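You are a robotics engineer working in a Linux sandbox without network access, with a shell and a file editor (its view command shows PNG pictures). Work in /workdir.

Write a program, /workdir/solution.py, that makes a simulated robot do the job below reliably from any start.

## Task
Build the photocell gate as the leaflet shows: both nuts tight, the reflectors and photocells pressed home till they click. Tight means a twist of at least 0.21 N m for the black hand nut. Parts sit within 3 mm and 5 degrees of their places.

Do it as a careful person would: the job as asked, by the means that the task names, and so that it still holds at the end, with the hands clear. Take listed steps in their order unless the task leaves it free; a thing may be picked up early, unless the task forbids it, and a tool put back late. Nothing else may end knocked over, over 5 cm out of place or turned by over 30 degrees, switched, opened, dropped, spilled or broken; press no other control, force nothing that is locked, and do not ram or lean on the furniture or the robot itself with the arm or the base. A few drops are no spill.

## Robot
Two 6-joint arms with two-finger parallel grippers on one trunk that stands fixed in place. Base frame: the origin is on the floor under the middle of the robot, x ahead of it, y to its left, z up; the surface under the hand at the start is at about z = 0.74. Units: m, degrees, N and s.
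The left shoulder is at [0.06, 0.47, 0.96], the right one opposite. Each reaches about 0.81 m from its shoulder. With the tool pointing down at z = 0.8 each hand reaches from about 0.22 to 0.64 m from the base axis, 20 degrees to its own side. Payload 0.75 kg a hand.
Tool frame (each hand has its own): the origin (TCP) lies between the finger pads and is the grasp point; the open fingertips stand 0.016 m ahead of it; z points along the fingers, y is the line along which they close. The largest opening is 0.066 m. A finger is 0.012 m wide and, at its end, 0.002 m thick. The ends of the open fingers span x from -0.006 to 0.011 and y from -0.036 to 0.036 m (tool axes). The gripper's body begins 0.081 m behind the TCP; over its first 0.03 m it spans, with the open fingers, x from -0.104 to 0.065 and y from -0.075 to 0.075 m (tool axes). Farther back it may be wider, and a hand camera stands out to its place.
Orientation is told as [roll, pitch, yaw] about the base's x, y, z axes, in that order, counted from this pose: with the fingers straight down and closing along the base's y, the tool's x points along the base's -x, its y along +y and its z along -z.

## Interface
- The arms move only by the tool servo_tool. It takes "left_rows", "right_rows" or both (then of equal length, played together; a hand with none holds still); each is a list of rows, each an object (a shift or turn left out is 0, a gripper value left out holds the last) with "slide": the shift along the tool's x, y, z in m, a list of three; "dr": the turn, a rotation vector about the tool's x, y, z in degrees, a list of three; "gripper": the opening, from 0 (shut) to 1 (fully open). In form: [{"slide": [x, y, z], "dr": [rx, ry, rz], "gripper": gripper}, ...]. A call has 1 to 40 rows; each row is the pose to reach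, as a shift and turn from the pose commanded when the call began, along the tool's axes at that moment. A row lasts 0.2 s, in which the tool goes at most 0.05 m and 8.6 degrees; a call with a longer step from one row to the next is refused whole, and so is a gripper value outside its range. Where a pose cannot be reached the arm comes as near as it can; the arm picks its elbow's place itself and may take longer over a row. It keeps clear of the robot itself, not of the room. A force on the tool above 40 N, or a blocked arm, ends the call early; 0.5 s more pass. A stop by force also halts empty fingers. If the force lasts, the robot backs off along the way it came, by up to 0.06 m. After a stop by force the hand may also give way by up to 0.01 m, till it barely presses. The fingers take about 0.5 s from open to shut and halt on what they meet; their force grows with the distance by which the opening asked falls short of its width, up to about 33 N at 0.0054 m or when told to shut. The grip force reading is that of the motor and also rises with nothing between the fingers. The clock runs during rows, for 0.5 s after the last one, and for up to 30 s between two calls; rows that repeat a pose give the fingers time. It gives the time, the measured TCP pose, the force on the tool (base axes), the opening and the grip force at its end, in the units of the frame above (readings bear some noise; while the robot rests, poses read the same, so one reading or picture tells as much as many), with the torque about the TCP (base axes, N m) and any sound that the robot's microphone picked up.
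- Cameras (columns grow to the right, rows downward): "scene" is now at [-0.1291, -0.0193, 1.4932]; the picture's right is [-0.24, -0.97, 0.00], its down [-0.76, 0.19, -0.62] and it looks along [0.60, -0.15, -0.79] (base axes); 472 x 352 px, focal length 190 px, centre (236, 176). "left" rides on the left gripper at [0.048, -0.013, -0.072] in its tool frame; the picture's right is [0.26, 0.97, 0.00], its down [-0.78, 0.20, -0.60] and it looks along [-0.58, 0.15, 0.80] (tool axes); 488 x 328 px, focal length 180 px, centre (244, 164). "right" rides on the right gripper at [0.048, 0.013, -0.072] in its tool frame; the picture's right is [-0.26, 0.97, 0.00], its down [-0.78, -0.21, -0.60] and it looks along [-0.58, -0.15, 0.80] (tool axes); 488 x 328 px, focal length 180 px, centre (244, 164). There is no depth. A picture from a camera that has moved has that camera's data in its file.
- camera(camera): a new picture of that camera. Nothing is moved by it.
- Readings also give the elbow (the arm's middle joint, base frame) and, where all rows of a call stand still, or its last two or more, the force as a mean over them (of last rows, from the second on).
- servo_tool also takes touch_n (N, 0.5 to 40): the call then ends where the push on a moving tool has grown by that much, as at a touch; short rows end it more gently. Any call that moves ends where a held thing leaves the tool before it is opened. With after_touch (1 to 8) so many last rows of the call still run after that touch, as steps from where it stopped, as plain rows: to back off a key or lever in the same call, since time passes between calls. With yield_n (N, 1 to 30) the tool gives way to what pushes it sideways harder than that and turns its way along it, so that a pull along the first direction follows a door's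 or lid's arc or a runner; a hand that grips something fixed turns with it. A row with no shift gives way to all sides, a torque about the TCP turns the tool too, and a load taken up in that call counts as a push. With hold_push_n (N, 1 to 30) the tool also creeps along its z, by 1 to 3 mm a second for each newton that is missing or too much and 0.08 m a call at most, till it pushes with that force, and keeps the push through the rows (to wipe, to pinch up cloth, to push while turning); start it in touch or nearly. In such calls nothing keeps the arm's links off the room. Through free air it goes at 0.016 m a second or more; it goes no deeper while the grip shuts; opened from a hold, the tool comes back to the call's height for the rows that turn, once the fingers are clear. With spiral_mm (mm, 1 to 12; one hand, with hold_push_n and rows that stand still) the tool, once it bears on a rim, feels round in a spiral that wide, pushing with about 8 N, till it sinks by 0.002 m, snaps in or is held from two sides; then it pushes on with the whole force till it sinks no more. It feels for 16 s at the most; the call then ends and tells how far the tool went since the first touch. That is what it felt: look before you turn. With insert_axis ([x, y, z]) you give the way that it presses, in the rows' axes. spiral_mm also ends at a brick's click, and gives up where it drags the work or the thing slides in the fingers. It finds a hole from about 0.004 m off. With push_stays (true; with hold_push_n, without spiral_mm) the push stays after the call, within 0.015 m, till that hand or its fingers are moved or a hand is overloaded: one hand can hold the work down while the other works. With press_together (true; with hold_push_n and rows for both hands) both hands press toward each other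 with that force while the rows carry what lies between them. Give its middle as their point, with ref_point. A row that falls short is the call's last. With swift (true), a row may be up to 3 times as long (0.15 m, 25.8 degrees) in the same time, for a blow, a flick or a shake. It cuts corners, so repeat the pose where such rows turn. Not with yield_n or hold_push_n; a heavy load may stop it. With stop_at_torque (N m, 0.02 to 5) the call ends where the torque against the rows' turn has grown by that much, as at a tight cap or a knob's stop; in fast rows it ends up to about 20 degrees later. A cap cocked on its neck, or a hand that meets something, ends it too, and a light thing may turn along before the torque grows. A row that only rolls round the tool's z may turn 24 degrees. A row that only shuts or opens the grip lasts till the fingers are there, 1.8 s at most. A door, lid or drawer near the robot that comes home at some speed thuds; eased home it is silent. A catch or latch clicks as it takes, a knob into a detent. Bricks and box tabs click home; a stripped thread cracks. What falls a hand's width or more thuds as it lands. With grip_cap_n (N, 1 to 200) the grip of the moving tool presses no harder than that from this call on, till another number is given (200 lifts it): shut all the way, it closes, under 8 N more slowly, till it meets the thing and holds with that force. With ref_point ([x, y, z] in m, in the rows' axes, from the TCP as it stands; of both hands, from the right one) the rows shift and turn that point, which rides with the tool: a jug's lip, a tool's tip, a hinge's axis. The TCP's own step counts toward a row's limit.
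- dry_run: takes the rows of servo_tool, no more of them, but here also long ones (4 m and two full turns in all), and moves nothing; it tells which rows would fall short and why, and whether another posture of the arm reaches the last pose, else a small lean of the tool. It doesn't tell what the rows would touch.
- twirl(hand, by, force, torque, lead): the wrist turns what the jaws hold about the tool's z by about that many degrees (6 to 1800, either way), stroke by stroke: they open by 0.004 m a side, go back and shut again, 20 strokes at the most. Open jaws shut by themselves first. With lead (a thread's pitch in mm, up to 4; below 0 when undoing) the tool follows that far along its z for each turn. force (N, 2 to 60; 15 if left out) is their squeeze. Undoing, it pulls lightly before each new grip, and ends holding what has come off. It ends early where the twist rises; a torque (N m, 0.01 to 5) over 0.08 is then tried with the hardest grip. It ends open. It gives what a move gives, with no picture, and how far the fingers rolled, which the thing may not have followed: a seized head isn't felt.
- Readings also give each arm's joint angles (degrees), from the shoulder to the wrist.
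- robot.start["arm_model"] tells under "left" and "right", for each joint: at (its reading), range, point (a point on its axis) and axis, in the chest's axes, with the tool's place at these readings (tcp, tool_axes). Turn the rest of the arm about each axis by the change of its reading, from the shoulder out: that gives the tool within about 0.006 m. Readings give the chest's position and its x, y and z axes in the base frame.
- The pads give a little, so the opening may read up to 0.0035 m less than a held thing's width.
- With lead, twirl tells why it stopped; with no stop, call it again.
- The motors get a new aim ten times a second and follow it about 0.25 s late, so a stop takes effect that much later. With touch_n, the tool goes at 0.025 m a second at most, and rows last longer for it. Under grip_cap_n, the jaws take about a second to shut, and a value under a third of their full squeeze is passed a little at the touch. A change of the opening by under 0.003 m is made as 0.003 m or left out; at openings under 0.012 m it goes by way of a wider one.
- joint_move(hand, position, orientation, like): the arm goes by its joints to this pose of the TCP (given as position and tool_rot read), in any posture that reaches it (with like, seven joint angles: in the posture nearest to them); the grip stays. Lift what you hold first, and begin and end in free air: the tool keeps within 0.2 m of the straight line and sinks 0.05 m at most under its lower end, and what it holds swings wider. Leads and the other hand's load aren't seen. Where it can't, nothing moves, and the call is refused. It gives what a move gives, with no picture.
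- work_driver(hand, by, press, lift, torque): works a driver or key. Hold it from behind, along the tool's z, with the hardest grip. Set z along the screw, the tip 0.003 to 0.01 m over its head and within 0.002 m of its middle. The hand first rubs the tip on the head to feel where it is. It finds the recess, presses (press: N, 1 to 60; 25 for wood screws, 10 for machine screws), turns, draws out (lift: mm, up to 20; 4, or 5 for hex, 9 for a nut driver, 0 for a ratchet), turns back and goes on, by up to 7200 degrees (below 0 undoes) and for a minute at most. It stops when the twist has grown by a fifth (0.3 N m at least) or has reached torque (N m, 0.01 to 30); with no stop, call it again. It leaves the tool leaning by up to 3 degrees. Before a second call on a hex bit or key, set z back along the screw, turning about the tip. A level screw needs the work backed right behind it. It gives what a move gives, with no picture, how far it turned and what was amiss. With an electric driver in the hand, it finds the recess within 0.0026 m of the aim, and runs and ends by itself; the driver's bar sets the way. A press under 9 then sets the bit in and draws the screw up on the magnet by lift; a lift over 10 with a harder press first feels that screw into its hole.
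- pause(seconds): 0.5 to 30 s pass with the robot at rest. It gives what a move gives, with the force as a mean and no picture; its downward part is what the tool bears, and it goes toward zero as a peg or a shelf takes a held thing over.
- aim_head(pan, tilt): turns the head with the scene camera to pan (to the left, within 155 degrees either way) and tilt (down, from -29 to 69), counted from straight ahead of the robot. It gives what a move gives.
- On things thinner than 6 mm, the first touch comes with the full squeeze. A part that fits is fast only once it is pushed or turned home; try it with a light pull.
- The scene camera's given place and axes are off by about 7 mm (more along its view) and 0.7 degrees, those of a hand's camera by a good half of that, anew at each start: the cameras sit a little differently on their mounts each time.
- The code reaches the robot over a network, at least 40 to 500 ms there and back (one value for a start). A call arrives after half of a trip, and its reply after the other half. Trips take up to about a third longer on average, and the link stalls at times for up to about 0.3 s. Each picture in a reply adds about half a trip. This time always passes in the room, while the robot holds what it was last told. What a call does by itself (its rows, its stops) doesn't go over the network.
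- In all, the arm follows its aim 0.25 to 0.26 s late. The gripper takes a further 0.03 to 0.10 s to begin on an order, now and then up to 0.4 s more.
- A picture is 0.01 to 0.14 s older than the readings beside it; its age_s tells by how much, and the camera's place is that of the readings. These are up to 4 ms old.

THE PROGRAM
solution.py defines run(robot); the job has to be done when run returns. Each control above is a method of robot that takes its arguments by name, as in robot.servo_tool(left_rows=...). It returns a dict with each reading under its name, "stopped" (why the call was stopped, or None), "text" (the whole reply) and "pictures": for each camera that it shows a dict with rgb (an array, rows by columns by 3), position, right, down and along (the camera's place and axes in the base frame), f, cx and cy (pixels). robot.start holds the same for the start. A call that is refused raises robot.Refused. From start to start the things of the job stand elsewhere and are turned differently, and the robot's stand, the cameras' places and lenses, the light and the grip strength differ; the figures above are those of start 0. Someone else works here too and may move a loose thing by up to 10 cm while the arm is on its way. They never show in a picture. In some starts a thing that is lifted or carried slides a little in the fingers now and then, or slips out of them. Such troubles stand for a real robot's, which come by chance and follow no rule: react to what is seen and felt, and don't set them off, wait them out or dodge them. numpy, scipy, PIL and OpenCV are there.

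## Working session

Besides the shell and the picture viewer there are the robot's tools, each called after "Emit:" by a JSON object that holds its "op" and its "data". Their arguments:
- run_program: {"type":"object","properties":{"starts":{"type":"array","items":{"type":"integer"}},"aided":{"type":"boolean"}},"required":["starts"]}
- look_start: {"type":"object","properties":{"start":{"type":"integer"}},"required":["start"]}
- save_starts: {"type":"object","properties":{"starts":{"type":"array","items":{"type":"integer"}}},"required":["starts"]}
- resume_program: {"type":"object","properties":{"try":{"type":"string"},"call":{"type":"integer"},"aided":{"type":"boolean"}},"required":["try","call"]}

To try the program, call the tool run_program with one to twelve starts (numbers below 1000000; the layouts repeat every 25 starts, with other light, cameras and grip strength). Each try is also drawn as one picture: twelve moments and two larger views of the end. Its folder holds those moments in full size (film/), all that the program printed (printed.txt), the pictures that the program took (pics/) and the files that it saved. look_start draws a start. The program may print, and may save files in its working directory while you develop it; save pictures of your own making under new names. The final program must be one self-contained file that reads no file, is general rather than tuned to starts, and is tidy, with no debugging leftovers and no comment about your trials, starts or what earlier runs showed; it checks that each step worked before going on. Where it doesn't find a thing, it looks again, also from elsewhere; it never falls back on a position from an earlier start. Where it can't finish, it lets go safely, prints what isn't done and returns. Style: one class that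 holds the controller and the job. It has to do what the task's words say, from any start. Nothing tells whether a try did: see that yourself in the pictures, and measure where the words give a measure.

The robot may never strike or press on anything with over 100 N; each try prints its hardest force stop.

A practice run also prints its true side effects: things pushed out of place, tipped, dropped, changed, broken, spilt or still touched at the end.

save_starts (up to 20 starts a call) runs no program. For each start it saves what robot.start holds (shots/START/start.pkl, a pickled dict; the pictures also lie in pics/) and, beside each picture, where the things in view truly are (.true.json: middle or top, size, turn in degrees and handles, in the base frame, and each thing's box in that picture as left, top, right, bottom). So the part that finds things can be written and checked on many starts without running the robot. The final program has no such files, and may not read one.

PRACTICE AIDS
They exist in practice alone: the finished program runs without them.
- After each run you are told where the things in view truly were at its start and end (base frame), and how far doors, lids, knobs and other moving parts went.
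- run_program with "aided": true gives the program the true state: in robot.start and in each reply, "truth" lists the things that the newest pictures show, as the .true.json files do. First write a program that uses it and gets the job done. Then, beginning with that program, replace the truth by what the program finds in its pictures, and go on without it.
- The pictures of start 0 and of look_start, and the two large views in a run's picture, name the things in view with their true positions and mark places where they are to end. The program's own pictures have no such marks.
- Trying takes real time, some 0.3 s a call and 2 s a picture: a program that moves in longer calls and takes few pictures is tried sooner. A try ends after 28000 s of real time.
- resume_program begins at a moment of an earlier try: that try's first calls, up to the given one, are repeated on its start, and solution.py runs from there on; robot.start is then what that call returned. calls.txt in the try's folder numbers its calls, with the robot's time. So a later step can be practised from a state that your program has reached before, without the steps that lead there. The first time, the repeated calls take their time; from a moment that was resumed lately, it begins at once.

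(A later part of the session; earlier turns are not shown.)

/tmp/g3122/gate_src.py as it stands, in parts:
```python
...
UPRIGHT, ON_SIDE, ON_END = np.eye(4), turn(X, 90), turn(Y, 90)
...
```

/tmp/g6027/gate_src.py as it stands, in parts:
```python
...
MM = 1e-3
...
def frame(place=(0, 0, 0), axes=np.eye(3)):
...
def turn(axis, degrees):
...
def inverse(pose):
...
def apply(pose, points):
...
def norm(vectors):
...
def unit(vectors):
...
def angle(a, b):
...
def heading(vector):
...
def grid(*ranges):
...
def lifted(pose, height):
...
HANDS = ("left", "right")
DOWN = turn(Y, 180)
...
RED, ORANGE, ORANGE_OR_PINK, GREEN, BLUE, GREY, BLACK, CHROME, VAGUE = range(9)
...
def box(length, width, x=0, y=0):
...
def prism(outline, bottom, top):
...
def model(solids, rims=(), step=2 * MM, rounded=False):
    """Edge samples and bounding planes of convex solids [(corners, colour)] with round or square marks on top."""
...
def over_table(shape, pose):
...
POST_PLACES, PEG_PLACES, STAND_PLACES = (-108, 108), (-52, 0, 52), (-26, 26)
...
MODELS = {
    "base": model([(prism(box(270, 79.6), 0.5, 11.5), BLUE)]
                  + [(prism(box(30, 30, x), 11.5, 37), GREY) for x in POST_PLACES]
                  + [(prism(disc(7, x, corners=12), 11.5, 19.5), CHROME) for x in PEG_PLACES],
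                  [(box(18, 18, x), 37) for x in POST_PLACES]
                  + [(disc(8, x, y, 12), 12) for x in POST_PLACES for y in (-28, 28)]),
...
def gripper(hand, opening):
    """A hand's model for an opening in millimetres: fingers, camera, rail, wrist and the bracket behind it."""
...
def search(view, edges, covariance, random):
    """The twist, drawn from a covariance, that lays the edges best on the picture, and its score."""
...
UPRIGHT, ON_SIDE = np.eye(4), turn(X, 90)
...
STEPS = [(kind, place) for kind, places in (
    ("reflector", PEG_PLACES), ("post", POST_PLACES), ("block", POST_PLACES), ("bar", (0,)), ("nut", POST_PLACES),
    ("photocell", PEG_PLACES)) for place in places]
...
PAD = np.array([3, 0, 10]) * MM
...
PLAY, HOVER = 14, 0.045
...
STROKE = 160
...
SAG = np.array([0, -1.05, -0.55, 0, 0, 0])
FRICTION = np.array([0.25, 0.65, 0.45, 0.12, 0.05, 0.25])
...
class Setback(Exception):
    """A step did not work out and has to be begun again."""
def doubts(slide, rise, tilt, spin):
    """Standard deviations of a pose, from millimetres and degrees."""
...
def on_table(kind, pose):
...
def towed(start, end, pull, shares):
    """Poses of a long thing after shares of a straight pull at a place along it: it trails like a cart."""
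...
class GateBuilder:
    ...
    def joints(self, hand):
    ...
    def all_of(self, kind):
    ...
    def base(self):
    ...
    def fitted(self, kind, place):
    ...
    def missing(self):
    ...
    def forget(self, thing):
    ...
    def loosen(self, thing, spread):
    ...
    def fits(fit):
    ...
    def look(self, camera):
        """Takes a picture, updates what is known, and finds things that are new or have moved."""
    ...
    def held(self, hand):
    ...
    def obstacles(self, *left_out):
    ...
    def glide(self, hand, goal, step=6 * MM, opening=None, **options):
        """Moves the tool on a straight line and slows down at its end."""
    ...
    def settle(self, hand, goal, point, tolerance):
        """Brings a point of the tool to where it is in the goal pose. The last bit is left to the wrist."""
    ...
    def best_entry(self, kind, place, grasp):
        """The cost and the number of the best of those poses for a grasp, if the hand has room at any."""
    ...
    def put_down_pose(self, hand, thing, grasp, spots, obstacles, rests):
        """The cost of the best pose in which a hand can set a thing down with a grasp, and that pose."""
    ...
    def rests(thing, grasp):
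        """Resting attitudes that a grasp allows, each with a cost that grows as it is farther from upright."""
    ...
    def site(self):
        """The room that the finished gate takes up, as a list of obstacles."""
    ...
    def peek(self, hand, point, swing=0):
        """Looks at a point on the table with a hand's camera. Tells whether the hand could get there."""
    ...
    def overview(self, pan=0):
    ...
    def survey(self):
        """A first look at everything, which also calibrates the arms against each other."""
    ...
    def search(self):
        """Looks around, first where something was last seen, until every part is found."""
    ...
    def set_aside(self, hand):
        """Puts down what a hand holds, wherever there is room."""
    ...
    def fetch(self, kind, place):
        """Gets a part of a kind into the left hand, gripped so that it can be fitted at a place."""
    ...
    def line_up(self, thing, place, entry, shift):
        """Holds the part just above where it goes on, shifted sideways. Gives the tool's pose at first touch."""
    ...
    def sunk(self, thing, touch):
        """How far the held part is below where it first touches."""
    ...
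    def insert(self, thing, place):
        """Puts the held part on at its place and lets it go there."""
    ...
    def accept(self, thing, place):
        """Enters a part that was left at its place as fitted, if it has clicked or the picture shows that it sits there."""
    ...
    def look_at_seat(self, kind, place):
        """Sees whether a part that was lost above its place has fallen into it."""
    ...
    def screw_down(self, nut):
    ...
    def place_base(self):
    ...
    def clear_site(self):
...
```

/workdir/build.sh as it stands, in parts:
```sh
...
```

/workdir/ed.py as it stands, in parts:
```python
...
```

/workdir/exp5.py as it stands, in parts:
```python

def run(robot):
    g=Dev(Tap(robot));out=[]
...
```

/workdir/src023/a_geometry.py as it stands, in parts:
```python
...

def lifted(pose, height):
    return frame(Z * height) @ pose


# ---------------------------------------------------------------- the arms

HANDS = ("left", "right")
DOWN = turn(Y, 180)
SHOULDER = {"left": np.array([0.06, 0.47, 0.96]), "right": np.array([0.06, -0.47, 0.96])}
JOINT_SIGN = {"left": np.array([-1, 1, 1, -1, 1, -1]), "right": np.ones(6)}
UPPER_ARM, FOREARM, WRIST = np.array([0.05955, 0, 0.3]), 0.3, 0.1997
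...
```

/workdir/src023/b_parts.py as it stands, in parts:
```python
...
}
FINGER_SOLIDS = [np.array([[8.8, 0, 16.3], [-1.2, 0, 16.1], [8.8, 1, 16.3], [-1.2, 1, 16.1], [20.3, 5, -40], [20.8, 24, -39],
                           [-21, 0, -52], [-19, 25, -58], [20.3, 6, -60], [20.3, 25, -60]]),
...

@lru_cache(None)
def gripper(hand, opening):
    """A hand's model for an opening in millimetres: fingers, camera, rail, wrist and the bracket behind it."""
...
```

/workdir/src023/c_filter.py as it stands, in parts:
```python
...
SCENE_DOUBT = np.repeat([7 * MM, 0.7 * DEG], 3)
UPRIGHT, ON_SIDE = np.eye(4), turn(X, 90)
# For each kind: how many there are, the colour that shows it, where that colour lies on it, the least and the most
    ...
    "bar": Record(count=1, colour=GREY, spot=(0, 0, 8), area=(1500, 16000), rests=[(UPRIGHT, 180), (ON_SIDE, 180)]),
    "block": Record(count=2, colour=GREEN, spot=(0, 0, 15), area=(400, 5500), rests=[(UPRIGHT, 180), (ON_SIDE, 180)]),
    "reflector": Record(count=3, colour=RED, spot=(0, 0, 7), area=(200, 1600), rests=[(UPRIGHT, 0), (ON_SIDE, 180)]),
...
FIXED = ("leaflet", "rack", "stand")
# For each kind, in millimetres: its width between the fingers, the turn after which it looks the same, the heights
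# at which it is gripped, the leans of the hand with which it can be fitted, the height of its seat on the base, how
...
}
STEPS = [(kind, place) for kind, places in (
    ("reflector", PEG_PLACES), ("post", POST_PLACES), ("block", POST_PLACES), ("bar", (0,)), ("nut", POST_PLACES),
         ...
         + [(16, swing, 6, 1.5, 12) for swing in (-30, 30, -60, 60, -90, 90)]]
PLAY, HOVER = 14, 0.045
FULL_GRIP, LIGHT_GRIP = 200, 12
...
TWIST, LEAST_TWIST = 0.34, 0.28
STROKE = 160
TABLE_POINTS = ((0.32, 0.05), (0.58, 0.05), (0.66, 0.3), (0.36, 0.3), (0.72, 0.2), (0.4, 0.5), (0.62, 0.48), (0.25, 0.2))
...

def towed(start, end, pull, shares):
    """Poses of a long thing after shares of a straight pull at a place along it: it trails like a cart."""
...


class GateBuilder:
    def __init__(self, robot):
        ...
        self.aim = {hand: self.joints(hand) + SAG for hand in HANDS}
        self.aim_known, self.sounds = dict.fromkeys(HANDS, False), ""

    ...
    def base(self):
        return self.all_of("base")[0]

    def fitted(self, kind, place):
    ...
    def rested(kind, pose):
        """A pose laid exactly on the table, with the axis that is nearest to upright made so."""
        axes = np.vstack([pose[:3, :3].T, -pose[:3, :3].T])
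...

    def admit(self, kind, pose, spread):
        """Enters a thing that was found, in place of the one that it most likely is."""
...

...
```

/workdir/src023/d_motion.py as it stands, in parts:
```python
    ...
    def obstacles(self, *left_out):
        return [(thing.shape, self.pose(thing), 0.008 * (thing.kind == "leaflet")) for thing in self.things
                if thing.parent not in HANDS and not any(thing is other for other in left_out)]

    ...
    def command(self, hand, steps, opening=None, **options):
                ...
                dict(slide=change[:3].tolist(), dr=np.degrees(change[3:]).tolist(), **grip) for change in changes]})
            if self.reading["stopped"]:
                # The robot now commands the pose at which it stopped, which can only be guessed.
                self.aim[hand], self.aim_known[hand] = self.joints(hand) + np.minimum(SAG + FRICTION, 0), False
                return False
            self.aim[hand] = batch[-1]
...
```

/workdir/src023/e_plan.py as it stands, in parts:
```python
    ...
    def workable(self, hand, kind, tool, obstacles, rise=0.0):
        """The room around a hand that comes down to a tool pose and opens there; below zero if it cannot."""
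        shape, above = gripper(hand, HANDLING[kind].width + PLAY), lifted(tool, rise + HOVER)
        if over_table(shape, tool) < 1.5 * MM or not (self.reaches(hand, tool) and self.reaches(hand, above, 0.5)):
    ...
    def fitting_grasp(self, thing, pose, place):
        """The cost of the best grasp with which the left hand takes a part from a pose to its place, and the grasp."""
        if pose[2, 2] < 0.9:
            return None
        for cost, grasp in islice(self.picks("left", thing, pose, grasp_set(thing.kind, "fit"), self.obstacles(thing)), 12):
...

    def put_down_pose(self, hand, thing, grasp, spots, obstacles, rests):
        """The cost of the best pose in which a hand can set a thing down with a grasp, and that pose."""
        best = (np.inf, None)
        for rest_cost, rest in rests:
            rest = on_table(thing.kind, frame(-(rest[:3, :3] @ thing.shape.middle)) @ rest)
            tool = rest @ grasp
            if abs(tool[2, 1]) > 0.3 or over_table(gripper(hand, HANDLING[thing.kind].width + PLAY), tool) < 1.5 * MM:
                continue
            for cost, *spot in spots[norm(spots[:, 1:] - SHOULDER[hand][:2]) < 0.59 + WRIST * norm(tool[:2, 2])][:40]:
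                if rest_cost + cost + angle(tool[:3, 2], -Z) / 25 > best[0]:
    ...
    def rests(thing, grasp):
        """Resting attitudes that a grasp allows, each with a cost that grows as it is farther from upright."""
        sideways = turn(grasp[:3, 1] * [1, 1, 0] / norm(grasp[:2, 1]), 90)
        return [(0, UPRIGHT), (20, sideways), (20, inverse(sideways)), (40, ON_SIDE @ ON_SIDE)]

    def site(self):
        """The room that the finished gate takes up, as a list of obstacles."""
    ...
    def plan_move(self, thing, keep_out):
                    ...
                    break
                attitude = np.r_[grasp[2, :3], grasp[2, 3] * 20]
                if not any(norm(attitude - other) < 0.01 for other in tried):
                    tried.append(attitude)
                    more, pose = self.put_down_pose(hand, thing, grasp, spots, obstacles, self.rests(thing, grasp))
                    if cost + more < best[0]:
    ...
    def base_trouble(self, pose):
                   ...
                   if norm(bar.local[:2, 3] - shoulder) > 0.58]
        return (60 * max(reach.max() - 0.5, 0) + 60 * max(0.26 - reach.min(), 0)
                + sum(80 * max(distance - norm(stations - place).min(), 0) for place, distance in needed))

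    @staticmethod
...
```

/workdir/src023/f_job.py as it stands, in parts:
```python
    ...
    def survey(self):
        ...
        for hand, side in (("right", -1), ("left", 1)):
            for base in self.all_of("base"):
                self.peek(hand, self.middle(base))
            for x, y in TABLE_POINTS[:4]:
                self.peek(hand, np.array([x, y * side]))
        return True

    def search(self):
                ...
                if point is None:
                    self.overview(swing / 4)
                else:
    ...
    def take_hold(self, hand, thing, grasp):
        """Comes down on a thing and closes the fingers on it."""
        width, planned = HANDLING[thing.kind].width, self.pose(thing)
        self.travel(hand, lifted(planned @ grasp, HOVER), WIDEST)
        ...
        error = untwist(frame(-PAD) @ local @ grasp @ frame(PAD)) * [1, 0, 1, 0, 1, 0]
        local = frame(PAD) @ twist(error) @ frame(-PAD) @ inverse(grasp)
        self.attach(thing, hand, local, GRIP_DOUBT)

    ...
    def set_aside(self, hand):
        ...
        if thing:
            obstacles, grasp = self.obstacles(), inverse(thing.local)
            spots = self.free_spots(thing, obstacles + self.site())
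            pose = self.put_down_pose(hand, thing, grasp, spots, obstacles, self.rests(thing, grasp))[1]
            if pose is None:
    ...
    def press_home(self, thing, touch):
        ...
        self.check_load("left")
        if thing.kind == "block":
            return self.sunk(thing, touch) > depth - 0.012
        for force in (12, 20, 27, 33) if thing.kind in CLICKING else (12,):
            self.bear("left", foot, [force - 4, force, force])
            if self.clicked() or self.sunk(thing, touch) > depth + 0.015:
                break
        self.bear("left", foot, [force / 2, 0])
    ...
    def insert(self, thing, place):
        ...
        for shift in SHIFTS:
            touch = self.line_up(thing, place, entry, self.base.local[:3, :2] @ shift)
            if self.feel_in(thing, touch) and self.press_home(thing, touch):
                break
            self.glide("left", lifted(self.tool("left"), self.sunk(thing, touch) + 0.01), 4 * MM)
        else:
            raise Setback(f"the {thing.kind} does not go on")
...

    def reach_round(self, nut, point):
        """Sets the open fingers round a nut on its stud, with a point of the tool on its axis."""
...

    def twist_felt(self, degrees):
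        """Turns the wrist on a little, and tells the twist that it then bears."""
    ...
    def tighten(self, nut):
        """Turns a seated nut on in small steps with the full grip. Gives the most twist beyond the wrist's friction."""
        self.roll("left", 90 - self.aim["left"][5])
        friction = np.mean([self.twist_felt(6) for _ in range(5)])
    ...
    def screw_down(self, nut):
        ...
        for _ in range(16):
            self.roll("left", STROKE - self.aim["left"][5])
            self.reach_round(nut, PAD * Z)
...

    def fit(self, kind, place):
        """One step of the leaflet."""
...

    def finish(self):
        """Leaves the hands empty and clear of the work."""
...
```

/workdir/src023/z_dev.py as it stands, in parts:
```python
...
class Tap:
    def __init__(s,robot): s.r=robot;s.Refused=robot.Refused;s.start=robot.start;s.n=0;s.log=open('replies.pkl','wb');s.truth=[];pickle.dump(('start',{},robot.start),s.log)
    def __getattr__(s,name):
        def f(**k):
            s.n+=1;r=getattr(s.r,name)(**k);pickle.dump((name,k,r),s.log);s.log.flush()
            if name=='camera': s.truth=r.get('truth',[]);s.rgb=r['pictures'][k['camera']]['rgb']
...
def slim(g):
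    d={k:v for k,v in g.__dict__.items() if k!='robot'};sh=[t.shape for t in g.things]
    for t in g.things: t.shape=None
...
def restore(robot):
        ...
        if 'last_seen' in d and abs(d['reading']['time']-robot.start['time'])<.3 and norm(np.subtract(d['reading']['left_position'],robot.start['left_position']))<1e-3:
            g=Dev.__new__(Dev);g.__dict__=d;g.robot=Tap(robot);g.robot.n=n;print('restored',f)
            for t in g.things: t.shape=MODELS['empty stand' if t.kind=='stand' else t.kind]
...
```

```bash
cd /workdir && cat > /tmp/e1.py <<'E'
from ed import *
# --- geometry
sub(A,'''def lifted(pose, height):
    return frame(Z * height) @ pose
''','''def lifted(pose, height):
    return frame(Z * height) @ pose


def aligned(pose, point, direction):
    """A pose turned about a point so that its axis nearest to a direction lies along it."""
    axes = np.vstack([pose[:3, :3].T, -pose[:3, :3].T])
    axis = axes[(axes @ direction).argmax()]
    return frame(point) @ turn(unit(np.cross(axis, direction)), angle(axis, direction)) @ frame(-point) @ pose
''')
sub(PA,'''FINGER_SOLIDS = [''','''# What the hands must keep clear of wherever the things are: the robot's own trunk and the wall beside the table.
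TRUNK, WALL = model([(prism(box(200, 1200, 83), 700, 862), BLACK)], step=0.05), 0.63
SURROUNDINGS = [(TRUNK, np.eye(4), 0), (model([(prism(box(900, 100, 500, WALL / MM + 50), 700, 1400), GREY)], step=0.1), np.eye(4), 0)]
FINGER_SOLIDS = [''')
sub(PA,'''TRUNK, WALL = model([(prism(box(200, 1200, 83), 700, 862), BLACK)], step=0.05), 0.63
SURROUNDINGS = [(TRUNK, np.eye(4), 0), (model([(prism(box(900, 100, 500, WALL / MM + 50), 700, 1400), GREY)], step=0.1), np.eye(4), 0)]
''','''WALL = 0.63
SURROUNDINGS = [(model([(corners, GREY)], step=0.05), np.eye(4), 0) for corners in (
    prism(box(200, 1200, 83), 700, 862), prism(box(900, 100, 500, WALL / MM + 50), 700, 1400))]
''')
# --- kinds
sub(F,'UPRIGHT, ON_SIDE = np.eye(4), turn(X, 90)','UPRIGHT, ON_SIDE, ON_END, UPSIDE_DOWN = np.eye(4), turn(X, 90), turn(Y, 90), turn(X, 180)')
sub(F,'area=(400, 5500), rests=[(UPRIGHT, 180), (ON_SIDE, 180)])','area=(400, 5500), rests=[(UPRIGHT, 180), (ON_SIDE, 180), (ON_END, 180)])')
between(F,'# For each kind, in millimetres: its width','STEPS = [','''# For each kind, in millimetres: its width between the fingers and their opening around it, the turn after which it
# looks the same, the heights at which it is gripped, the leans of the hand with which it can be fitted, the height of
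# its seat on the base, how far it goes on from where it first touches, and how much of that shows that it is going on.
HANDLING = {
    "reflector": Record(width=30, opening=44, period=15, heights=(10.5, 13), leans=(0,), seat=14, depth=6, sure=3.5),
    "post": Record(width=15, opening=29, period=90, heights=(85, 100), leans=range(0, -50, -11), seat=13.7, depth=24, sure=8),
    "block": Record(width=28, opening=48, period=180, heights=(25,), leans=(0, -10, -20), seat=38, depth=89, sure=8),
    "bar": Record(width=32, opening=46, period=180, heights=(10.5, 13, 15.8), leans=(0, -10, -20, -30), seat=127, depth=30, sure=17),
    "nut": Record(width=30, opening=44, period=15, heights=(11.5, 14), leans=(0,), seat=142, depth=15, sure=4),
    "photocell": Record(width=18, opening=32, period=15, heights=(57,), leans=(0,), seat=101.5, depth=40, sure=8),
    "base": Record(width=30, opening=44, period=90, heights=(26,)),
}
''')
sub(F,'PLAY, HOVER = 14, 0.045','HOVER = 0.045')
sub(F,'STROKE = 160','STROKE = 158')
between(F,'@lru_cache(None)\ndef grasp_set','def towed(','''def grasp_at(place, spin, lean, roll=0, aside=0):
    """The tool's pose in a part's frame with the pads at a place in it."""
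    return frame(np.array(place) * MM) @ turn(Z, spin) @ turn(X, roll) @ turn(Y, lean) @ DOWN @ frame(-PAD - X * aside * MM)


@lru_cache(None)
def grasp_set(kind, purpose):
    """Grasps with their costs, to fit a part, to move it, or (given a place along it) to tow it."""
    handling, towing = HANDLING[kind], purpose in POST_PLACES
    leans = handling.leans if purpose == "fit" else range(-50, 1, 5) if towing else range(-180, 180, 5)
    rolls = (0, -7, 7, -14, 14) if towing and kind == "bar" else (0,)
    asides = (0, 3, 6) if purpose == "move" else (-PAD[0] / MM,) if kind == "nut" else (0,)
    grasps = [(min(abs(height - handling.heights[0]) / 4, 1.5) + abs(roll) / 7 + aside / 2,
               grasp_at((purpose if towing else 0, 0, height), spin, lean, roll, aside))
              for height, spin, lean, roll, aside in grid(handling.heights, range(0, 360, handling.period), leans, rolls, asides)]
    if kind == "block" and purpose == "move":
        # One that lies on its side is taken by a wing, and one that is far off may be taken askew.
        grasps += [(0, frame(Z * 15 * MM) @ ON_SIDE @ grasp_at((wing, 0, 0), spin, lean))
                   for wing, spin, lean in grid((-22, 22), (0, 180), leans)]
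        grasps += [(4 + (abs(skew) + abs(roll)) / 4, grasp_at((0, 0, 20), spin + skew, lean, roll))
                   for spin, skew, lean, roll in grid((0, 180), (-22, -11, 11, 22), range(-55, 0, 5), (-14, -7, 0, 7, 14))]
    return Record(costs=np.array([cost for cost, _ in grasps]), poses=np.array([pose for _, pose in grasps]),
                  roll=0.3 if towing or kind == "block" else 0.14)


def squared(kind, grasp):
    """A grasp as it is once the pads have turned a block flat to them."""
    return inverse(aligned(inverse(grasp), PAD, Y)) if kind == "block" else grasp


''')
sub(F,'''        return self.all_of("base")[0]
''','''        for base in self.all_of("base"):
            return base
        raise Setback("the base is not found")
''')
between(F,'        """A pose laid exactly on the table','    def admit','''        """A pose laid exactly on the table. Blocks and the bar are the same either way up."""
        middle = apply(pose, MODELS[kind].middle)
        if kind in ("block", "bar") and pose[2, 2] < -0.7:
            pose = frame(middle) @ turn(pose[:3, 0], 180) @ frame(-middle) @ pose
        return on_table(kind, aligned(pose, middle, Z))

''')
# --- motion
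sub(D,'''        return [(thing.shape, self.pose(thing), 0.008 * (thing.kind == "leaflet")) for thing in self.things
                if thing.parent not in HANDS and not any(thing is other for other in left_out)]''',
'''        return SURROUNDINGS + [(thing.shape, self.pose(thing), 0.008 * (thing.kind == "leaflet")) for thing in self.things
                               if thing.parent not in HANDS and not any(thing is other for other in left_out)]''')
sub(D,'''            if self.reading["stopped"]:
                # The robot now commands the pose at which it stopped, which can only be guessed.
                self.aim[hand], self.aim_known[hand] = self.joints(hand) + np.minimum(SAG + FRICTION, 0), False
                return False''','''            if self.reading["stopped"] or "out of reach" in self.reading["text"]:
                # The robot now commands the pose at which it stopped, which can only be guessed.
                lead = np.minimum(SAG + FRICTION, 0) if self.reading["stopped"] else SAG
                self.aim[hand], self.aim_known[hand] = self.joints(hand) + lead, False
                return False''')
# --- planning
sub(PL,'gripper(hand, HANDLING[kind].width + PLAY), lifted','gripper(hand, HANDLING[kind].opening), lifted')
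sub(PL,'''        if pose[2, 2] < 0.9:
            return None''','''        if pose[2, 2] < 0.9 and thing.kind != "post":
            return None''')
sub(PL,'''            tool = rest @ grasp
            if abs(tool[2, 1]) > 0.3 or over_table(gripper(hand, HANDLING[thing.kind].width + PLAY), tool) < 1.5 * MM:
                continue
''','''            drop = max(1.6 * MM - over_table(gripper(hand, HANDLING[thing.kind].opening), rest @ grasp), 0)
            rest, rest_cost = lifted(rest, drop), rest_cost + 4 * drop / MM
            tool = rest @ grasp
            if abs(tool[2, 1]) > 0.3 or drop > 0.04:
                continue
''')
between(PL,'        sideways = turn(grasp[:3, 1]','    def site(','''        if thing.kind == "block":
            return [(0, UPRIGHT), (0, UPSIDE_DOWN), (20, ON_END), (20, inverse(ON_END)), (40, ON_SIDE), (40, inverse(ON_SIDE))]
        sideways = turn(unit(grasp[:3, 1] * [1, 1, 0]), 90)
        return [(0, UPRIGHT), (20, sideways), (20, inverse(sideways)), (40, UPSIDE_DOWN)]

''')
sub(PL,'''                attitude = np.r_[grasp[2, :3], grasp[2, 3] * 20]
''','''                held = squared(thing.kind, grasp)
                attitude = np.r_[held[2, :3], held[2, 3] * 20, held[0, :3] * (thing.kind == "block")]
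''')
sub(PL,'self.put_down_pose(hand, thing, grasp, spots, obstacles, self.rests(thing, grasp))','self.put_down_pose(hand, thing, held, spots, obstacles)')
sub(PL,'def put_down_pose(self, hand, thing, grasp, spots, obstacles, rests):','def put_down_pose(self, hand, thing, grasp, spots, obstacles):')
sub(PL,'for rest_cost, rest in rests:','for rest_cost, rest in self.rests(thing, grasp):')
sub(PL,'60 * max(0.26 - reach.min(), 0)\n','60 * max(0.26 - reach.min(), 0)\n                + 200 * max(stations[:, 1].max() + 0.145 - WALL, 0)\n')
# --- job
sub(J,'self.put_down_pose(hand, thing, grasp, spots, obstacles, self.rests(thing, grasp))[1]','self.put_down_pose(hand, thing, inverse(thing.local), spots, obstacles)[1]')
sub(J,'obstacles, grasp = self.obstacles(), inverse(thing.local)','obstacles = self.obstacles()')
sub(J,'width, planned = HANDLING[thing.kind].width, self.pose(thing)','width, opening, planned = HANDLING[thing.kind].width, HANDLING[thing.kind].opening, self.pose(thing)')
sub(J,'width + PLAY','opening',0)
sub(J,'HANDLING[thing.kind].opening)\n        self.attach','HANDLING[thing.kind].opening)\n        self.attach')
sub(J,'@ frame(-PAD) @ inverse(grasp)\n','@ frame(-PAD) @ inverse(squared(thing.kind, grasp))\n')
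sub(J,'''                self.overview(swing / 4)''','''                self.overview(swing / 4)''')
sub(J,'''                self.peek(hand, np.array([x, y * side]))
        return True
''','''                self.peek(hand, np.array([x, y * side]))
''')
sub(J,'''            self.glide("left", lifted(self.tool("left"), self.sunk(thing, touch) + 0.01), 4 * MM)
''','''            self.glide("left", lifted(self.tool("left"), self.sunk(thing, touch) + 0.01), 4 * MM)
''')
sub(J,'''            touch = self.line_up(thing, place, entry, self.base.local[:3, :2] @ shift)
''','''            touch = self.line_up(thing, place, entry, self.base.local[:3, :2] @ shift)
            if not self.best_entry(thing.kind, place, inverse(thing.local)):
                raise Setback(f"the {thing.kind} has slid too far in the fingers")
''')
between(J,'    def reach_round(','    def twist_felt','''    def wind_up(self, degrees):
        """Lifts the open fingers clear of the bar and turns the wrist back to an angle."""
        self.glide("left", lifted(self.tool("left"), 0.014))
        self.roll("left", degrees - self.aim["left"][5])

    def reach_round(self, nut, point):
        """Lowers the open fingers round a nut on its stud, with a point of the tool on its axis."""
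        for _ in range(2):
            self.loosen(nut, doubts(0.2, 1.2, 0, 0))
            self.look("left")
            if self.fits(nut.fit):
                break
        else:
            self.forget(nut)
            raise Setback("the nut is not on its stud")
        middle = np.r_[self.middle(nut)[:2], self.base.local[2, 3] + (HANDLING["nut"].seat + 12) * MM]
        goal = frame(middle) @ turn(Z, heading(self.tool("left")[:3, 1]) - 90) @ DOWN @ frame(-point)
        if norm((goal - self.tool("left"))[:2, 3]) > 6 * MM:
            self.glide("left", lifted(goal, 0.02))
        self.glide("left", goal)
        self.settle("left", goal, point, 1.2 * MM)

''')
sub(J,'self.roll("left", 90 - self.aim["left"][5])','self.wind_up(90)')
sub(J,'self.roll("left", STROKE - self.aim["left"][5])','self.wind_up(STROKE)')
between(J,'    def fit(self, kind, place):','    def finish','''    def prepare(self):
        """Makes the site ready to build on; the base is only slid while it is bare of posts. Tells whether that is done."""
        return (self.fitted("post", POST_PLACES[0]) or self.place_base()) and self.clear_site()

    def fit(self, kind, place):
        """One step of the leaflet."""
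        try:
            if not self.fitted(kind, place):
                thing, self.sounds = self.fetch(kind, place), ""
                self.insert(thing, place)
                self.accept(thing, place)
            if kind == "nut":
                self.screw_down(self.fitted(kind, place))
        except Setback:
            if kind in self.missing() and not self.held("left"):
                self.look_at_seat(kind, place)
            raise
        return True

    def attempt(self, step, *arguments):
        """Repeats a step until it tells that it is done; before each go the hands are emptied and lost parts found."""
        patience = 12
        while patience > 0:
            patience -= 1
            try:
                for hand in HANDS:
                    self.set_aside(hand)
                if self.missing() not in ([], self.not_found):
                    self.search()
                if step(*arguments):
                    return True
            except Setback as setback:
                print("Setback:", setback)
                patience -= 2
        return False

    def build(self):
        """Does the job, and crosses off each step that is done."""
        with suppress(Setback):
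            self.survey()
        rounds = 0
        while self.steps and rounds < 3:
            self.attempt(self.prepare)
            if self.attempt(self.fit, *self.steps[0]):
                self.steps, rounds = self.steps[1:], 0
            else:
                rounds += 1

''')
sub(F,'''        self.aim_known, self.sounds = dict.fromkeys(HANDS, False), ""''','''        self.aim_known, self.sounds, self.steps = dict.fromkeys(HANDS, False), "", STEPS''')
# --- dev
between(ZD,'def run(robot):',None,'''class Enough(BaseException): pass
def carry_on(g):
    try:
        g.build();g.finish();g.say('LEFT',g.steps);print('LEFT',g.steps,g.robot.n,'calls','cpu %.0f'%time.process_time())
    except Enough: print('CUT OFF',g.steps)
    except Exception: traceback.print_exc(file=__import__('sys').stdout)
def run(robot):
    g=begin(robot)
    if robot.start['time']>1: g.survey=lambda:None
    carry_on(g)
''')
sub(ZD,"            s.n+=1;r=","            if s.n>s.most: raise Enough()\n            s.n+=1;r=")
sub(ZD,"s.n=0;s.log=","s.n=0;s.most=1500;s.log=")
sub(ZD,"d={k:v for k,v in g.__dict__.items() if k!='robot'}","d={k:v for k,v in g.__dict__.items() if k not in('robot','survey')}")
sub(ZD,"g.robot.n=n;print('restored',f)","g.robot.n=n;print('restored',f);g.steps=d.get('steps') or [x for x in STEPS if not g.fitted(*x)]")
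E
python3 /tmp/e1.py 2>&1 | tail -5; grep -n "PLAY" src/*.py; ./build.sh
```

```text
built
```

Emit:
{"op": "run_program", "data": {"starts": [3,15,5,9,10,22,12,13,16], "aided": true}}

```text
start 3: the program ran to its end; ended at 110 s after 43 calls; force stops 0; side effects: none; picture: runs/025_start3/film.png
truly, at the start (base frame, m): gate base middle [0.41, 0.052, 0.759], turned -3.0 degrees; gate post middle [0.56, 0.296, 0.816], turned -90.0 degrees; guide block middle [0.262, 0.256, 0.755], turned -24.0 degrees; gate post middle [0.56, 0.244, 0.816], turned -90.0 degrees; guide block middle [0.485, 0.165, 0.755], turned -11.0 degrees; cross bar middle [0.61, 0.059, 0.747], turned -81.0 degrees; black hand nut middle [0.529, -0.119, 0.748], turned 174.0 degrees; black hand nut middle [0.703, -0.182, 0.748], turned 120.0 degrees; barrel photocell middle [0.387, -0.217, 0.783], turned -116.0 degrees; reflector middle [0.445, -0.137, 0.747], turned 144.0 degrees; barrel photocell middle [0.538, -0.043, 0.783], turned -89.0 degrees; reflector middle [0.367, -0.281, 0.747], turned 156.0 degrees; barrel photocell middle [0.527, -0.251, 0.783], turned -87.0 degrees; reflector middle [0.53, -0.301, 0.747], turned -128.0 degrees
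truly, at the end (base frame, m): gate base middle [0.41, 0.052, 0.759], turned -3.0 degrees; gate post middle [0.56, 0.296, 0.816], turned -90.0 degrees; guide block middle [0.262, 0.256, 0.755], turned -24.0 degrees; gate post middle [0.56, 0.244, 0.816], turned -90.0 degrees; guide block middle [0.485, 0.165, 0.755], turned -11.0 degrees; cross bar middle [0.61, 0.059, 0.747], turned -81.0 degrees; black hand nut middle [0.529, -0.119, 0.748], turned 174.0 degrees; black hand nut middle [0.703, -0.182, 0.748], turned 120.0 degrees; barrel photocell middle [0.387, -0.217, 0.783], turned -116.0 degrees; reflector middle [0.445, -0.137, 0.747], turned 144.0 degrees; barrel photocell middle [0.538, -0.043, 0.783], turned -89.0 degrees; reflector middle [0.367, -0.281, 0.747], turned 156.0 degrees; barrel photocell middle [0.527, -0.251, 0.783], turned -87.0 degrees; reflector middle [0.53, -0.301, 0.747], turned -128.0 degrees
moved False (448,-135,754 y1 t180)
moved False (448,-135,754 y1 t180)
moved False (448,-135,754 y1 t180)
moved False (448,-135,754 y1 t180)
moved False (448,-135,754 y1 t180)
moved False (533,-116,756 y2 t180)
moved False (533,-116,756 y2 t180)
moved False (533,-116,756 y2 t180)
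moved False (533,-116,756 y2 t180)
moved False (533,-116,756 y2 t180)

start 15: the program ran to its end; ended at 228 s after 125 calls; force stops 0; side effects: none; picture: runs/025_start15/film.png
truly, at the start (base frame, m): gate base middle [0.331, 0.11, 0.759], turned 94.0 degrees; gate post middle [0.56, 0.296, 0.816], turned -90.0 degrees; guide block middle [0.425, 0.232, 0.755], turned 159.0 degrees; gate post middle [0.56, 0.244, 0.816], turned -90.0 degrees; guide block middle [0.485, 0.268, 0.755], turned -177.0 degrees; cross bar middle [0.527, 0.071, 0.747], turned 95.0 degrees; black hand nut middle [0.489, -0.098, 0.748], turned 78.0 degrees; black hand nut middle [0.48, -0.383, 0.748], turned -103.0 degrees; barrel photocell middle [0.51, -0.243, 0.783], turned -117.0 degrees; reflector middle [0.445, -0.04, 0.747], turned 143.0 degrees; barrel photocell middle [0.492, -0.317, 0.783], turned 66.0 degrees; reflector middle [0.605, -0.013, 0.747], turned -96.0 degrees; barrel photocell middle [0.449, -0.17, 0.783], turned 32.0 degrees; reflector middle [0.674, -0.369, 0.747], turned -38.0 degrees; leaflet middle [0.76, 0.156, 0.873], turned -88.0 degrees
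truly, at the end (base frame, m): gate base middle [0.331, 0.11, 0.759], turned 94.0 degrees; gate post middle [0.56, 0.296, 0.816], turned -90.0 degrees; guide block middle [0.425, 0.232, 0.755], turned 159.0 degrees; gate post middle [0.56, 0.244, 0.816], turned -90.0 degrees; guide block middle [0.485, 0.268, 0.755], turned -177.0 degrees; cross bar middle [0.527, 0.071, 0.747], turned 95.0 degrees; black hand nut middle [0.368, 0.366, 0.754], turned 72.0 degrees; black hand nut middle [0.48, -0.383, 0.748], turned -103.0 degrees; barrel photocell middle [0.51, -0.243, 0.783], turned -117.0 degrees; reflector middle [0.445, -0.04, 0.747], turned 143.0 degrees; barrel photocell middle [0.492, -0.317, 0.783], turned 66.0 degrees; reflector middle [0.605, -0.013, 0.747], turned -96.0 degrees; barrel photocell middle [0.449, -0.17, 0.783], turned 32.0 degrees; reflector middle [0.674, -0.369, 0.747], turned -38.0 degrees
moved False (453,-47,754 y0 t180)
moved False (453,-47,754 y0 t180)
moved False (453,-47,754 y0 t180)
moved False (453,-47,754 y0 t180)
moved False (453,-47,754 y0 t180)
moved True (389,357,756 y178 t90)
moved True (388,358,756 y165 t90)
moved True (388,358,756 y163 t90)
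moved True (388,358,756 y165 t90)
moved True (389,358,756 y166 t90)

start 5: the program ran to its end; ended at 138 s after 51 calls; force stops 0; side effects: none; picture: runs/025_start5/film.png
truly, at the start (base frame, m): gate base middle [0.488, 0.024, 0.759], turned -95.0 degrees; gate post middle [0.56, 0.296, 0.816], turned -90.0 degrees; guide block middle [0.546, 0.395, 0.755], turned -52.0 degrees; gate post middle [0.56, 0.244, 0.816], turned -90.0 degrees; guide block middle [0.337, -0.026, 0.755], turned 42.0 degrees; cross bar middle [0.376, 0.27, 0.747], turned -26.0 degrees; black hand nut middle [0.292, -0.258, 0.748], turned -164.0 degrees; black hand nut middle [0.465, -0.298, 0.748], turned 61.0 degrees; barrel photocell middle [0.604, -0.03, 0.783], turned -62.0 degrees; reflector middle [0.513, -0.211, 0.747], turned 101.0 degrees; barrel photocell middle [0.589, 0.096, 0.783], turned 71.0 degrees; reflector middle [0.394, -0.229, 0.747], turned 148.0 degrees; barrel photocell middle [0.382, -0.146, 0.783], turned -151.0 degrees; reflector middle [0.575, -0.085, 0.747], turned -177.0 degrees
truly, at the end (base frame, m): gate base middle [0.488, 0.024, 0.759], turned -95.0 degrees; gate post middle [0.56, 0.296, 0.816], turned -90.0 degrees; guide block middle [0.546, 0.395, 0.755], turned -52.0 degrees; gate post middle [0.56, 0.244, 0.816], turned -90.0 degrees; guide block middle [0.323, 0.085, 0.755], turned 34.0 degrees; cross bar middle [0.376, 0.27, 0.747], turned -26.0 degrees; black hand nut middle [0.292, -0.258, 0.748], turned -164.0 degrees; black hand nut middle [0.465, -0.298, 0.748], turned 61.0 degrees; barrel photocell middle [0.604, -0.03, 0.783], turned -62.0 degrees; reflector middle [0.513, -0.211, 0.747],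 turned 101.0 degrees; barrel photocell middle [0.589, 0.096, 0.783], turned 71.0 degrees; reflector middle [0.394, -0.229, 0.747], turned 148.0 degrees; barrel photocell middle [0.382, -0.146, 0.783], turned -151.0 degrees; reflector middle [0.575, -0.085, 0.747], turned -177.0 degrees
setup setback the block is not where it was
setup setback the block is not where it was
setup setback the block is not where it was
setup failed block
(333,-31,740 y131 t0)
setup failed block
(333,-31,740 y131 t0)
GOT block True 43

start 9: the program ran to its end; ended at 490 s after 240 calls; force stops 0; side effects: none; picture: runs/025_start9/film.png
truly, at the start (base frame, m): gate base middle [0.487, 0.061, 0.759], turned -93.0 degrees; gate post middle [0.56, 0.296, 0.816], turned -90.0 degrees; guide block middle [0.424, 0.298, 0.755], turned 29.0 degrees; gate post middle [0.56, 0.244, 0.816], turned -90.0 degrees; guide block middle [0.244, 0.056, 0.755], turned -45.0 degrees; cross bar middle [0.588, 0.057, 0.747], turned -86.0 degrees; black hand nut middle [0.359, -0.024, 0.748], turned -33.0 degrees; black hand nut middle [0.648, -0.149, 0.748], turned 59.0 degrees; barrel photocell middle [0.443, -0.129, 0.783], turned 73.0 degrees; reflector middle [0.321, -0.332, 0.747], turned -164.0 degrees; barrel photocell middle [0.435, -0.226, 0.783], turned 151.0 degrees; reflector middle [0.382, -0.121, 0.747], turned 21.0 degrees; barrel photocell middle [0.372, -0.271, 0.783], turned -36.0 degrees; reflector middle [0.363, 0.1, 0.747], turned -72.0 degrees; leaflet middle [0.766, 0.134, 0.873], turned -92.0 degrees
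truly, at the end (base frame, m): gate base middle [0.369, 0.341, 0.759], turned -70.0 degrees; gate post middle [0.406, 0.239, 0.825], turned -160.0 degrees; guide block middle [0.508, 0.457, 0.755], turned 89.0 degrees; gate post middle [0.333, 0.442, 0.825], turned 20.0 degrees; guide block middle [0.244, 0.056, 0.755], turned -45.0 degrees; cross bar middle [0.588, 0.057, 0.747], turned -86.0 degrees; black hand nut middle [0.352, -0.029, 0.748], turned -43.0 degrees; black hand nut middle [0.648, -0.149, 0.748], turned 59.0 degrees; barrel photocell middle [0.443, -0.129, 0.783], turned 73.0 degrees; reflector middle [0.321, -0.332, 0.747], turned -164.0 degrees; barrel photocell middle [0.435, -0.226, 0.783], turned 151.0 degrees; reflector middle [0.382, -0.121, 0.747], turned 21.0 degrees; barrel photocell middle [0.372, -0.271, 0.783], turned -36.0 degrees; reflector middle [0.363, 0.1, 0.747], turned -72.0 degrees
(227,132,748 y97 t90)
(636,521,748 y75 t90)
Setback: the post is not where it was
Setback: the post is not where it was
LEFT [] 240 calls cpu 43

start 10: the program ran to its end; ended at 396 s after 178 calls; force stops 0; side effects: none; picture: runs/025_start10/film.png
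truly, at the start (base frame, m): gate base middle [0.409, 0.305, 0.759], turned -91.0 degrees; gate post middle [0.56, 0.296, 0.816], turned -90.0 degrees; guide block middle [0.543, 0.404, 0.755], turned 14.0 degrees; gate post middle [0.56, 0.244, 0.816], turned -90.0 degrees; guide block middle [0.611, 0.107, 0.755], turned -137.0 degrees; cross bar middle [0.413, 0.012, 0.747], turned -98.0 degrees; black hand nut middle [0.604, -0.383, 0.748], turned -178.0 degrees; black hand nut middle [0.492, -0.032, 0.748], turned -95.0 degrees; barrel photocell middle [0.525, 0.023, 0.783], turned -156.0 degrees; reflector middle [0.747, -0.27, 0.747], turned -108.0 degrees; barrel photocell middle [0.658, -0.262, 0.783], turned 0.0 degrees; reflector middle [0.535, -0.199, 0.747], turned 86.0 degrees; barrel photocell middle [0.29, -0.282, 0.783], turned 137.0 degrees; reflector middle [0.28, -0.174, 0.747], turned -18.0 degrees; leaflet middle [0.797, 0.045, 0.873], turned -86.0 degrees
truly, at the end (base frame, m): gate base middle [0.409, 0.305, 0.759], turned -91.0 degrees; gate post middle [0.56, 0.296, 0.816], turned -90.0 degrees; guide block middle [0.335, 0.341, 0.754], turned 118.0 degrees; gate post middle [0.56, 0.244, 0.816], turned -90.0 degrees; guide block middle [0.611, 0.107, 0.755], turned -137.0 degrees; cross bar middle [0.413, 0.012, 0.747], turned -98.0 degrees; black hand nut middle [0.604, -0.383, 0.748], turned -178.0 degrees; black hand nut middle [0.439, 0.266, 0.762], turned -79.0 degrees; barrel photocell middle [0.525, 0.023, 0.783], turned -156.0 degrees; reflector middle [0.387, 0.232, 0.761], turned -29.0 degrees; barrel photocell middle [0.655, -0.255, 0.783], turned 12.0 degrees; reflector middle [0.535, -0.199, 0.747], turned 86.0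 degrees; barrel photocell middle [0.29, -0.282, 0.783], turned 137.0 degrees; reflector middle [0.404, 0.321, 0.764], turned -12.0 degrees
GOT reflector True 54
GOT nut True 93
GOT block True 114
Setback: the fingers did not close well on the reflector
GOT reflector True 165

start 22: the program ran to its end; ended at 347 s after 202 calls; force stops 0; side effects: none; picture: runs/025_start22/film.png
truly, at the start (base frame, m): gate base middle [0.484, 0.057, 0.759], turned -100.0 degrees; gate post middle [0.56, 0.296, 0.816], turned -90.0 degrees; guide block middle [0.634, 0.096, 0.755], turned -13.0 degrees; gate post middle [0.56, 0.244, 0.816], turned -90.0 degrees; guide block middle [0.403, 0.337, 0.755], turned -10.0 degrees; cross bar middle [0.58, 0.035, 0.747], turned -90.0 degrees; black hand nut middle [0.251, -0.162, 0.748], turned -176.0 degrees; black hand nut middle [0.67, -0.314, 0.748], turned -81.0 degrees; barrel photocell middle [0.324, -0.059, 0.783], turned 154.0 degrees; reflector middle [0.595, -0.381, 0.747], turned -55.0 degrees; barrel photocell middle [0.46, -0.2, 0.783], turned 139.0 degrees; reflector middle [0.25, -0.012, 0.747], turned -150.0 degrees; barrel photocell middle [0.53, -0.258, 0.783], turned 68.0 degrees; reflector middle [0.395, -0.358, 0.747], turned -137.0 degrees
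truly, at the end (base frame, m): gate base middle [0.346, 0.319, 0.759], turned -65.0 degrees; gate post middle [0.3, 0.418, 0.825], turned -65.0 degrees; guide block middle [0.301, 0.417, 0.793], turned 115.0 degrees; gate post middle [0.391, 0.221, 0.825], turned -65.0 degrees; guide block middle [0.391, 0.221, 0.793], turned 115.0 degrees; cross bar middle [0.578, 0.035, 0.747], turned -89.0 degrees; black hand nut middle [0.251, -0.162, 0.748], turned -176.0 degrees; black hand nut middle [0.67, -0.314, 0.748], turned -81.0 degrees; barrel photocell middle [0.324, -0.059, 0.783], turned 154.0 degrees; reflector middle [0.595, -0.381, 0.747], turned -55.0 degrees; barrel photocell middle [0.46, -0.2, 0.783], turned 139.0 degrees; reflector middle [0.25, -0.012, 0.747], turned -150.0 degrees; barrel photocell middle [0.53, -0.258, 0.783], turned 68.0 degrees; reflector middle [0.395, -0.358, 0.747], turned -137.0 degrees
Setback: the block is not where it was
LEFT [] 202 calls cpu 19

start 12: the program ran to its end; ended at 274 s after 109 calls; force stops 0; side effects: none; picture: runs/025_start12/film.png
truly, at the start (base frame, m): gate base middle [0.392, 0.091, 0.759], turned -55.0 degrees; gate post middle [0.56, 0.296, 0.816], turned -90.0 degrees; guide block middle [0.629, 0.252, 0.755], turned 110.0 degrees; gate post middle [0.56, 0.244, 0.816], turned -90.0 degrees; guide block middle [0.562, 0.41, 0.755], turned 97.0 degrees; cross bar middle [0.58, 0.035, 0.747], turned -90.0 degrees; black hand nut middle [0.227, -0.122, 0.748], turned -126.0 degrees; black hand nut middle [0.311, -0.114, 0.748], turned -67.0 degrees; barrel photocell middle [0.459, -0.15, 0.783], turned -15.0 degrees; barrel photocell middle [0.294, -0.311, 0.783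], turned -2.0 degrees; reflector middle [0.397, -0.089, 0.747], turned 77.0 degrees; barrel photocell middle [0.642, -0.032, 0.783], turned -105.0 degrees; reflector middle [0.635, -0.17, 0.747], turned -133.0 degrees
truly, at the end (base frame, m): gate base middle [0.392, 0.091, 0.759], turned -55.0 degrees; gate post middle [0.56, 0.296, 0.816], turned -90.0 degrees; guide block middle [0.629, 0.252, 0.755], turned 110.0 degrees; gate post middle [0.56, 0.244, 0.816], turned -90.0 degrees; guide block middle [0.562, 0.41, 0.755], turned 97.0 degrees; cross bar middle [0.58, 0.035, 0.747], turned -90.0 degrees; black hand nut middle [0.419, 0.306, 0.748], turned 153.0 degrees; black hand nut middle [0.311, -0.114, 0.748], turned -67.0 degrees; barrel photocell middle [0.459, -0.15, 0.783], turned -15.0 degrees; reflector middle [0.597, -0.389, 0.747], turned -111.0 degrees; barrel photocell middle [0.294, -0.311, 0.783], turned -2.0 degrees; reflector middle [0.397, -0.089, 0.747], turned 77.0 degrees; barrel photocell middle [0.642, -0.032, 0.783], turned -105.0 degrees
GOT nut True 101

start 13: the program ran to its end; ended at 586 s after 321 calls; force stops 0; side effects: none; picture: runs/025_start13/film.png
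truly, at the start (base frame, m): gate base middle [0.482, -0.007, 0.759], turned -86.0 degrees; gate post middle [0.56, 0.296, 0.816], turned -90.0 degrees; guide block middle [0.299, 0.234, 0.755], turned 145.0 degrees; gate post middle [0.56, 0.244, 0.816], turned -90.0 degrees; guide block middle [0.568, 0.392, 0.755], turned -26.0 degrees; cross bar middle [0.578, 0.073, 0.747], turned -90.0 degrees; black hand nut middle [0.644, -0.057, 0.748], turned -27.0 degrees; black hand nut middle [0.495, -0.219, 0.748], turned -99.0 degrees; barrel photocell middle [0.621, -0.156, 0.783], turned -47.0 degrees; reflector middle [0.55, -0.249, 0.747], turned 110.0 degrees; barrel photocell middle [0.423, -0.285, 0.783], turned 103.0 degrees; reflector middle [0.336, -0.106, 0.747], turned -74.0 degrees; barrel photocell middle [0.395, 0.068, 0.783], turned -124.0 degrees; reflector middle [0.361, -0.251, 0.747], turned -85.0 degrees
truly, at the end (base frame, m): 
GOT reflector True 99
Setback: the reflector is not where it was
Setback: the reflector is not where it was
Setback: no reflector can be got hold of
Setback: no reflector can be got hold of
GOT reflector False 165
GOT block True 176
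GOT block True 190
GOT nut True 224
GOT nut True 238
GOT post True 253
GOT post True 267
GOT photocell True 282
Setback: the reflector is not where it was
GOT photocell True 313

start 16: the program ran to its end; ended at 999 s after 601 calls; force stops 0; side effects: none; picture: runs/025_start16/film.png
truly, at the start (base frame, m): gate base middle [0.451, -0.018, 0.759], turned -96.0 degrees; gate post middle [0.56, 0.296, 0.816], turned -90.0 degrees; guide block middle [0.367, 0.264, 0.755], turned 71.0 degrees; gate post middle [0.56, 0.244, 0.816], turned -90.0 degrees; guide block middle [0.45, 0.356, 0.755], turned 116.0 degrees; cross bar middle [0.618, 0.037, 0.747], turned -86.0 degrees; black hand nut middle [0.554, -0.392, 0.748], turned -92.0 degrees; black hand nut middle [0.292, -0.253, 0.748], turned 66.0 degrees; barrel photocell middle [0.496, -0.297, 0.783], turned -39.0 degrees; reflector middle [0.321, 0.031, 0.747], turned -71.0 degrees; barrel photocell middle [0.661, -0.276, 0.783], turned 118.0 degrees; reflector middle [0.495, -0.205, 0.747], turned 1.0 degrees; barrel photocell middle [0.282, -0.124, 0.783], turned 26.0 degrees; reflector middle [0.389, -0.267, 0.747], turned 53.0 degrees
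truly, at the end (base frame, m): gate base middle [0.366, 0.332, 0.759], turned -79.0 degrees; gate post middle [0.56, 0.296, 0.816], turned -90.0 degrees; gate post middle [0.56, 0.244, 0.816], turned -90.0 degrees; guide block middle [0.434, 0.057, 0.78], turned 42.0 degrees; cross bar middle [0.618, 0.037, 0.747], turned -86.0 degrees; black hand nut middle [0.554, -0.392, 0.748], turned -92.0 degrees; black hand nut middle [0.292, -0.253, 0.748], turned 66.0 degrees; barrel photocell middle [0.496, -0.297, 0.783], turned -39.0 degrees; reflector middle [0.319, 0.035, 0.747], turned -171.0 degrees; barrel photocell middle [0.661, -0.276, 0.783], turned 118.0 degrees; reflector middle [0.495, -0.205, 0.747], turned 1.0 degrees; barrel photocell middle [0.282, -0.124, 0.783], turned 26.0 degrees; reflector middle [0.389, -0.267, 0.747], turned 53.0 degrees; leaflet middle [0.806, 0.054, 0.873], turned -85.0 degrees
GOT reflector True 100
GOT reflector True 114
GOT block True 129
Setback: no block can be got hold of
Setback: no block can be got hold of
Setback: no block can be got hold of
CUT OFF
```

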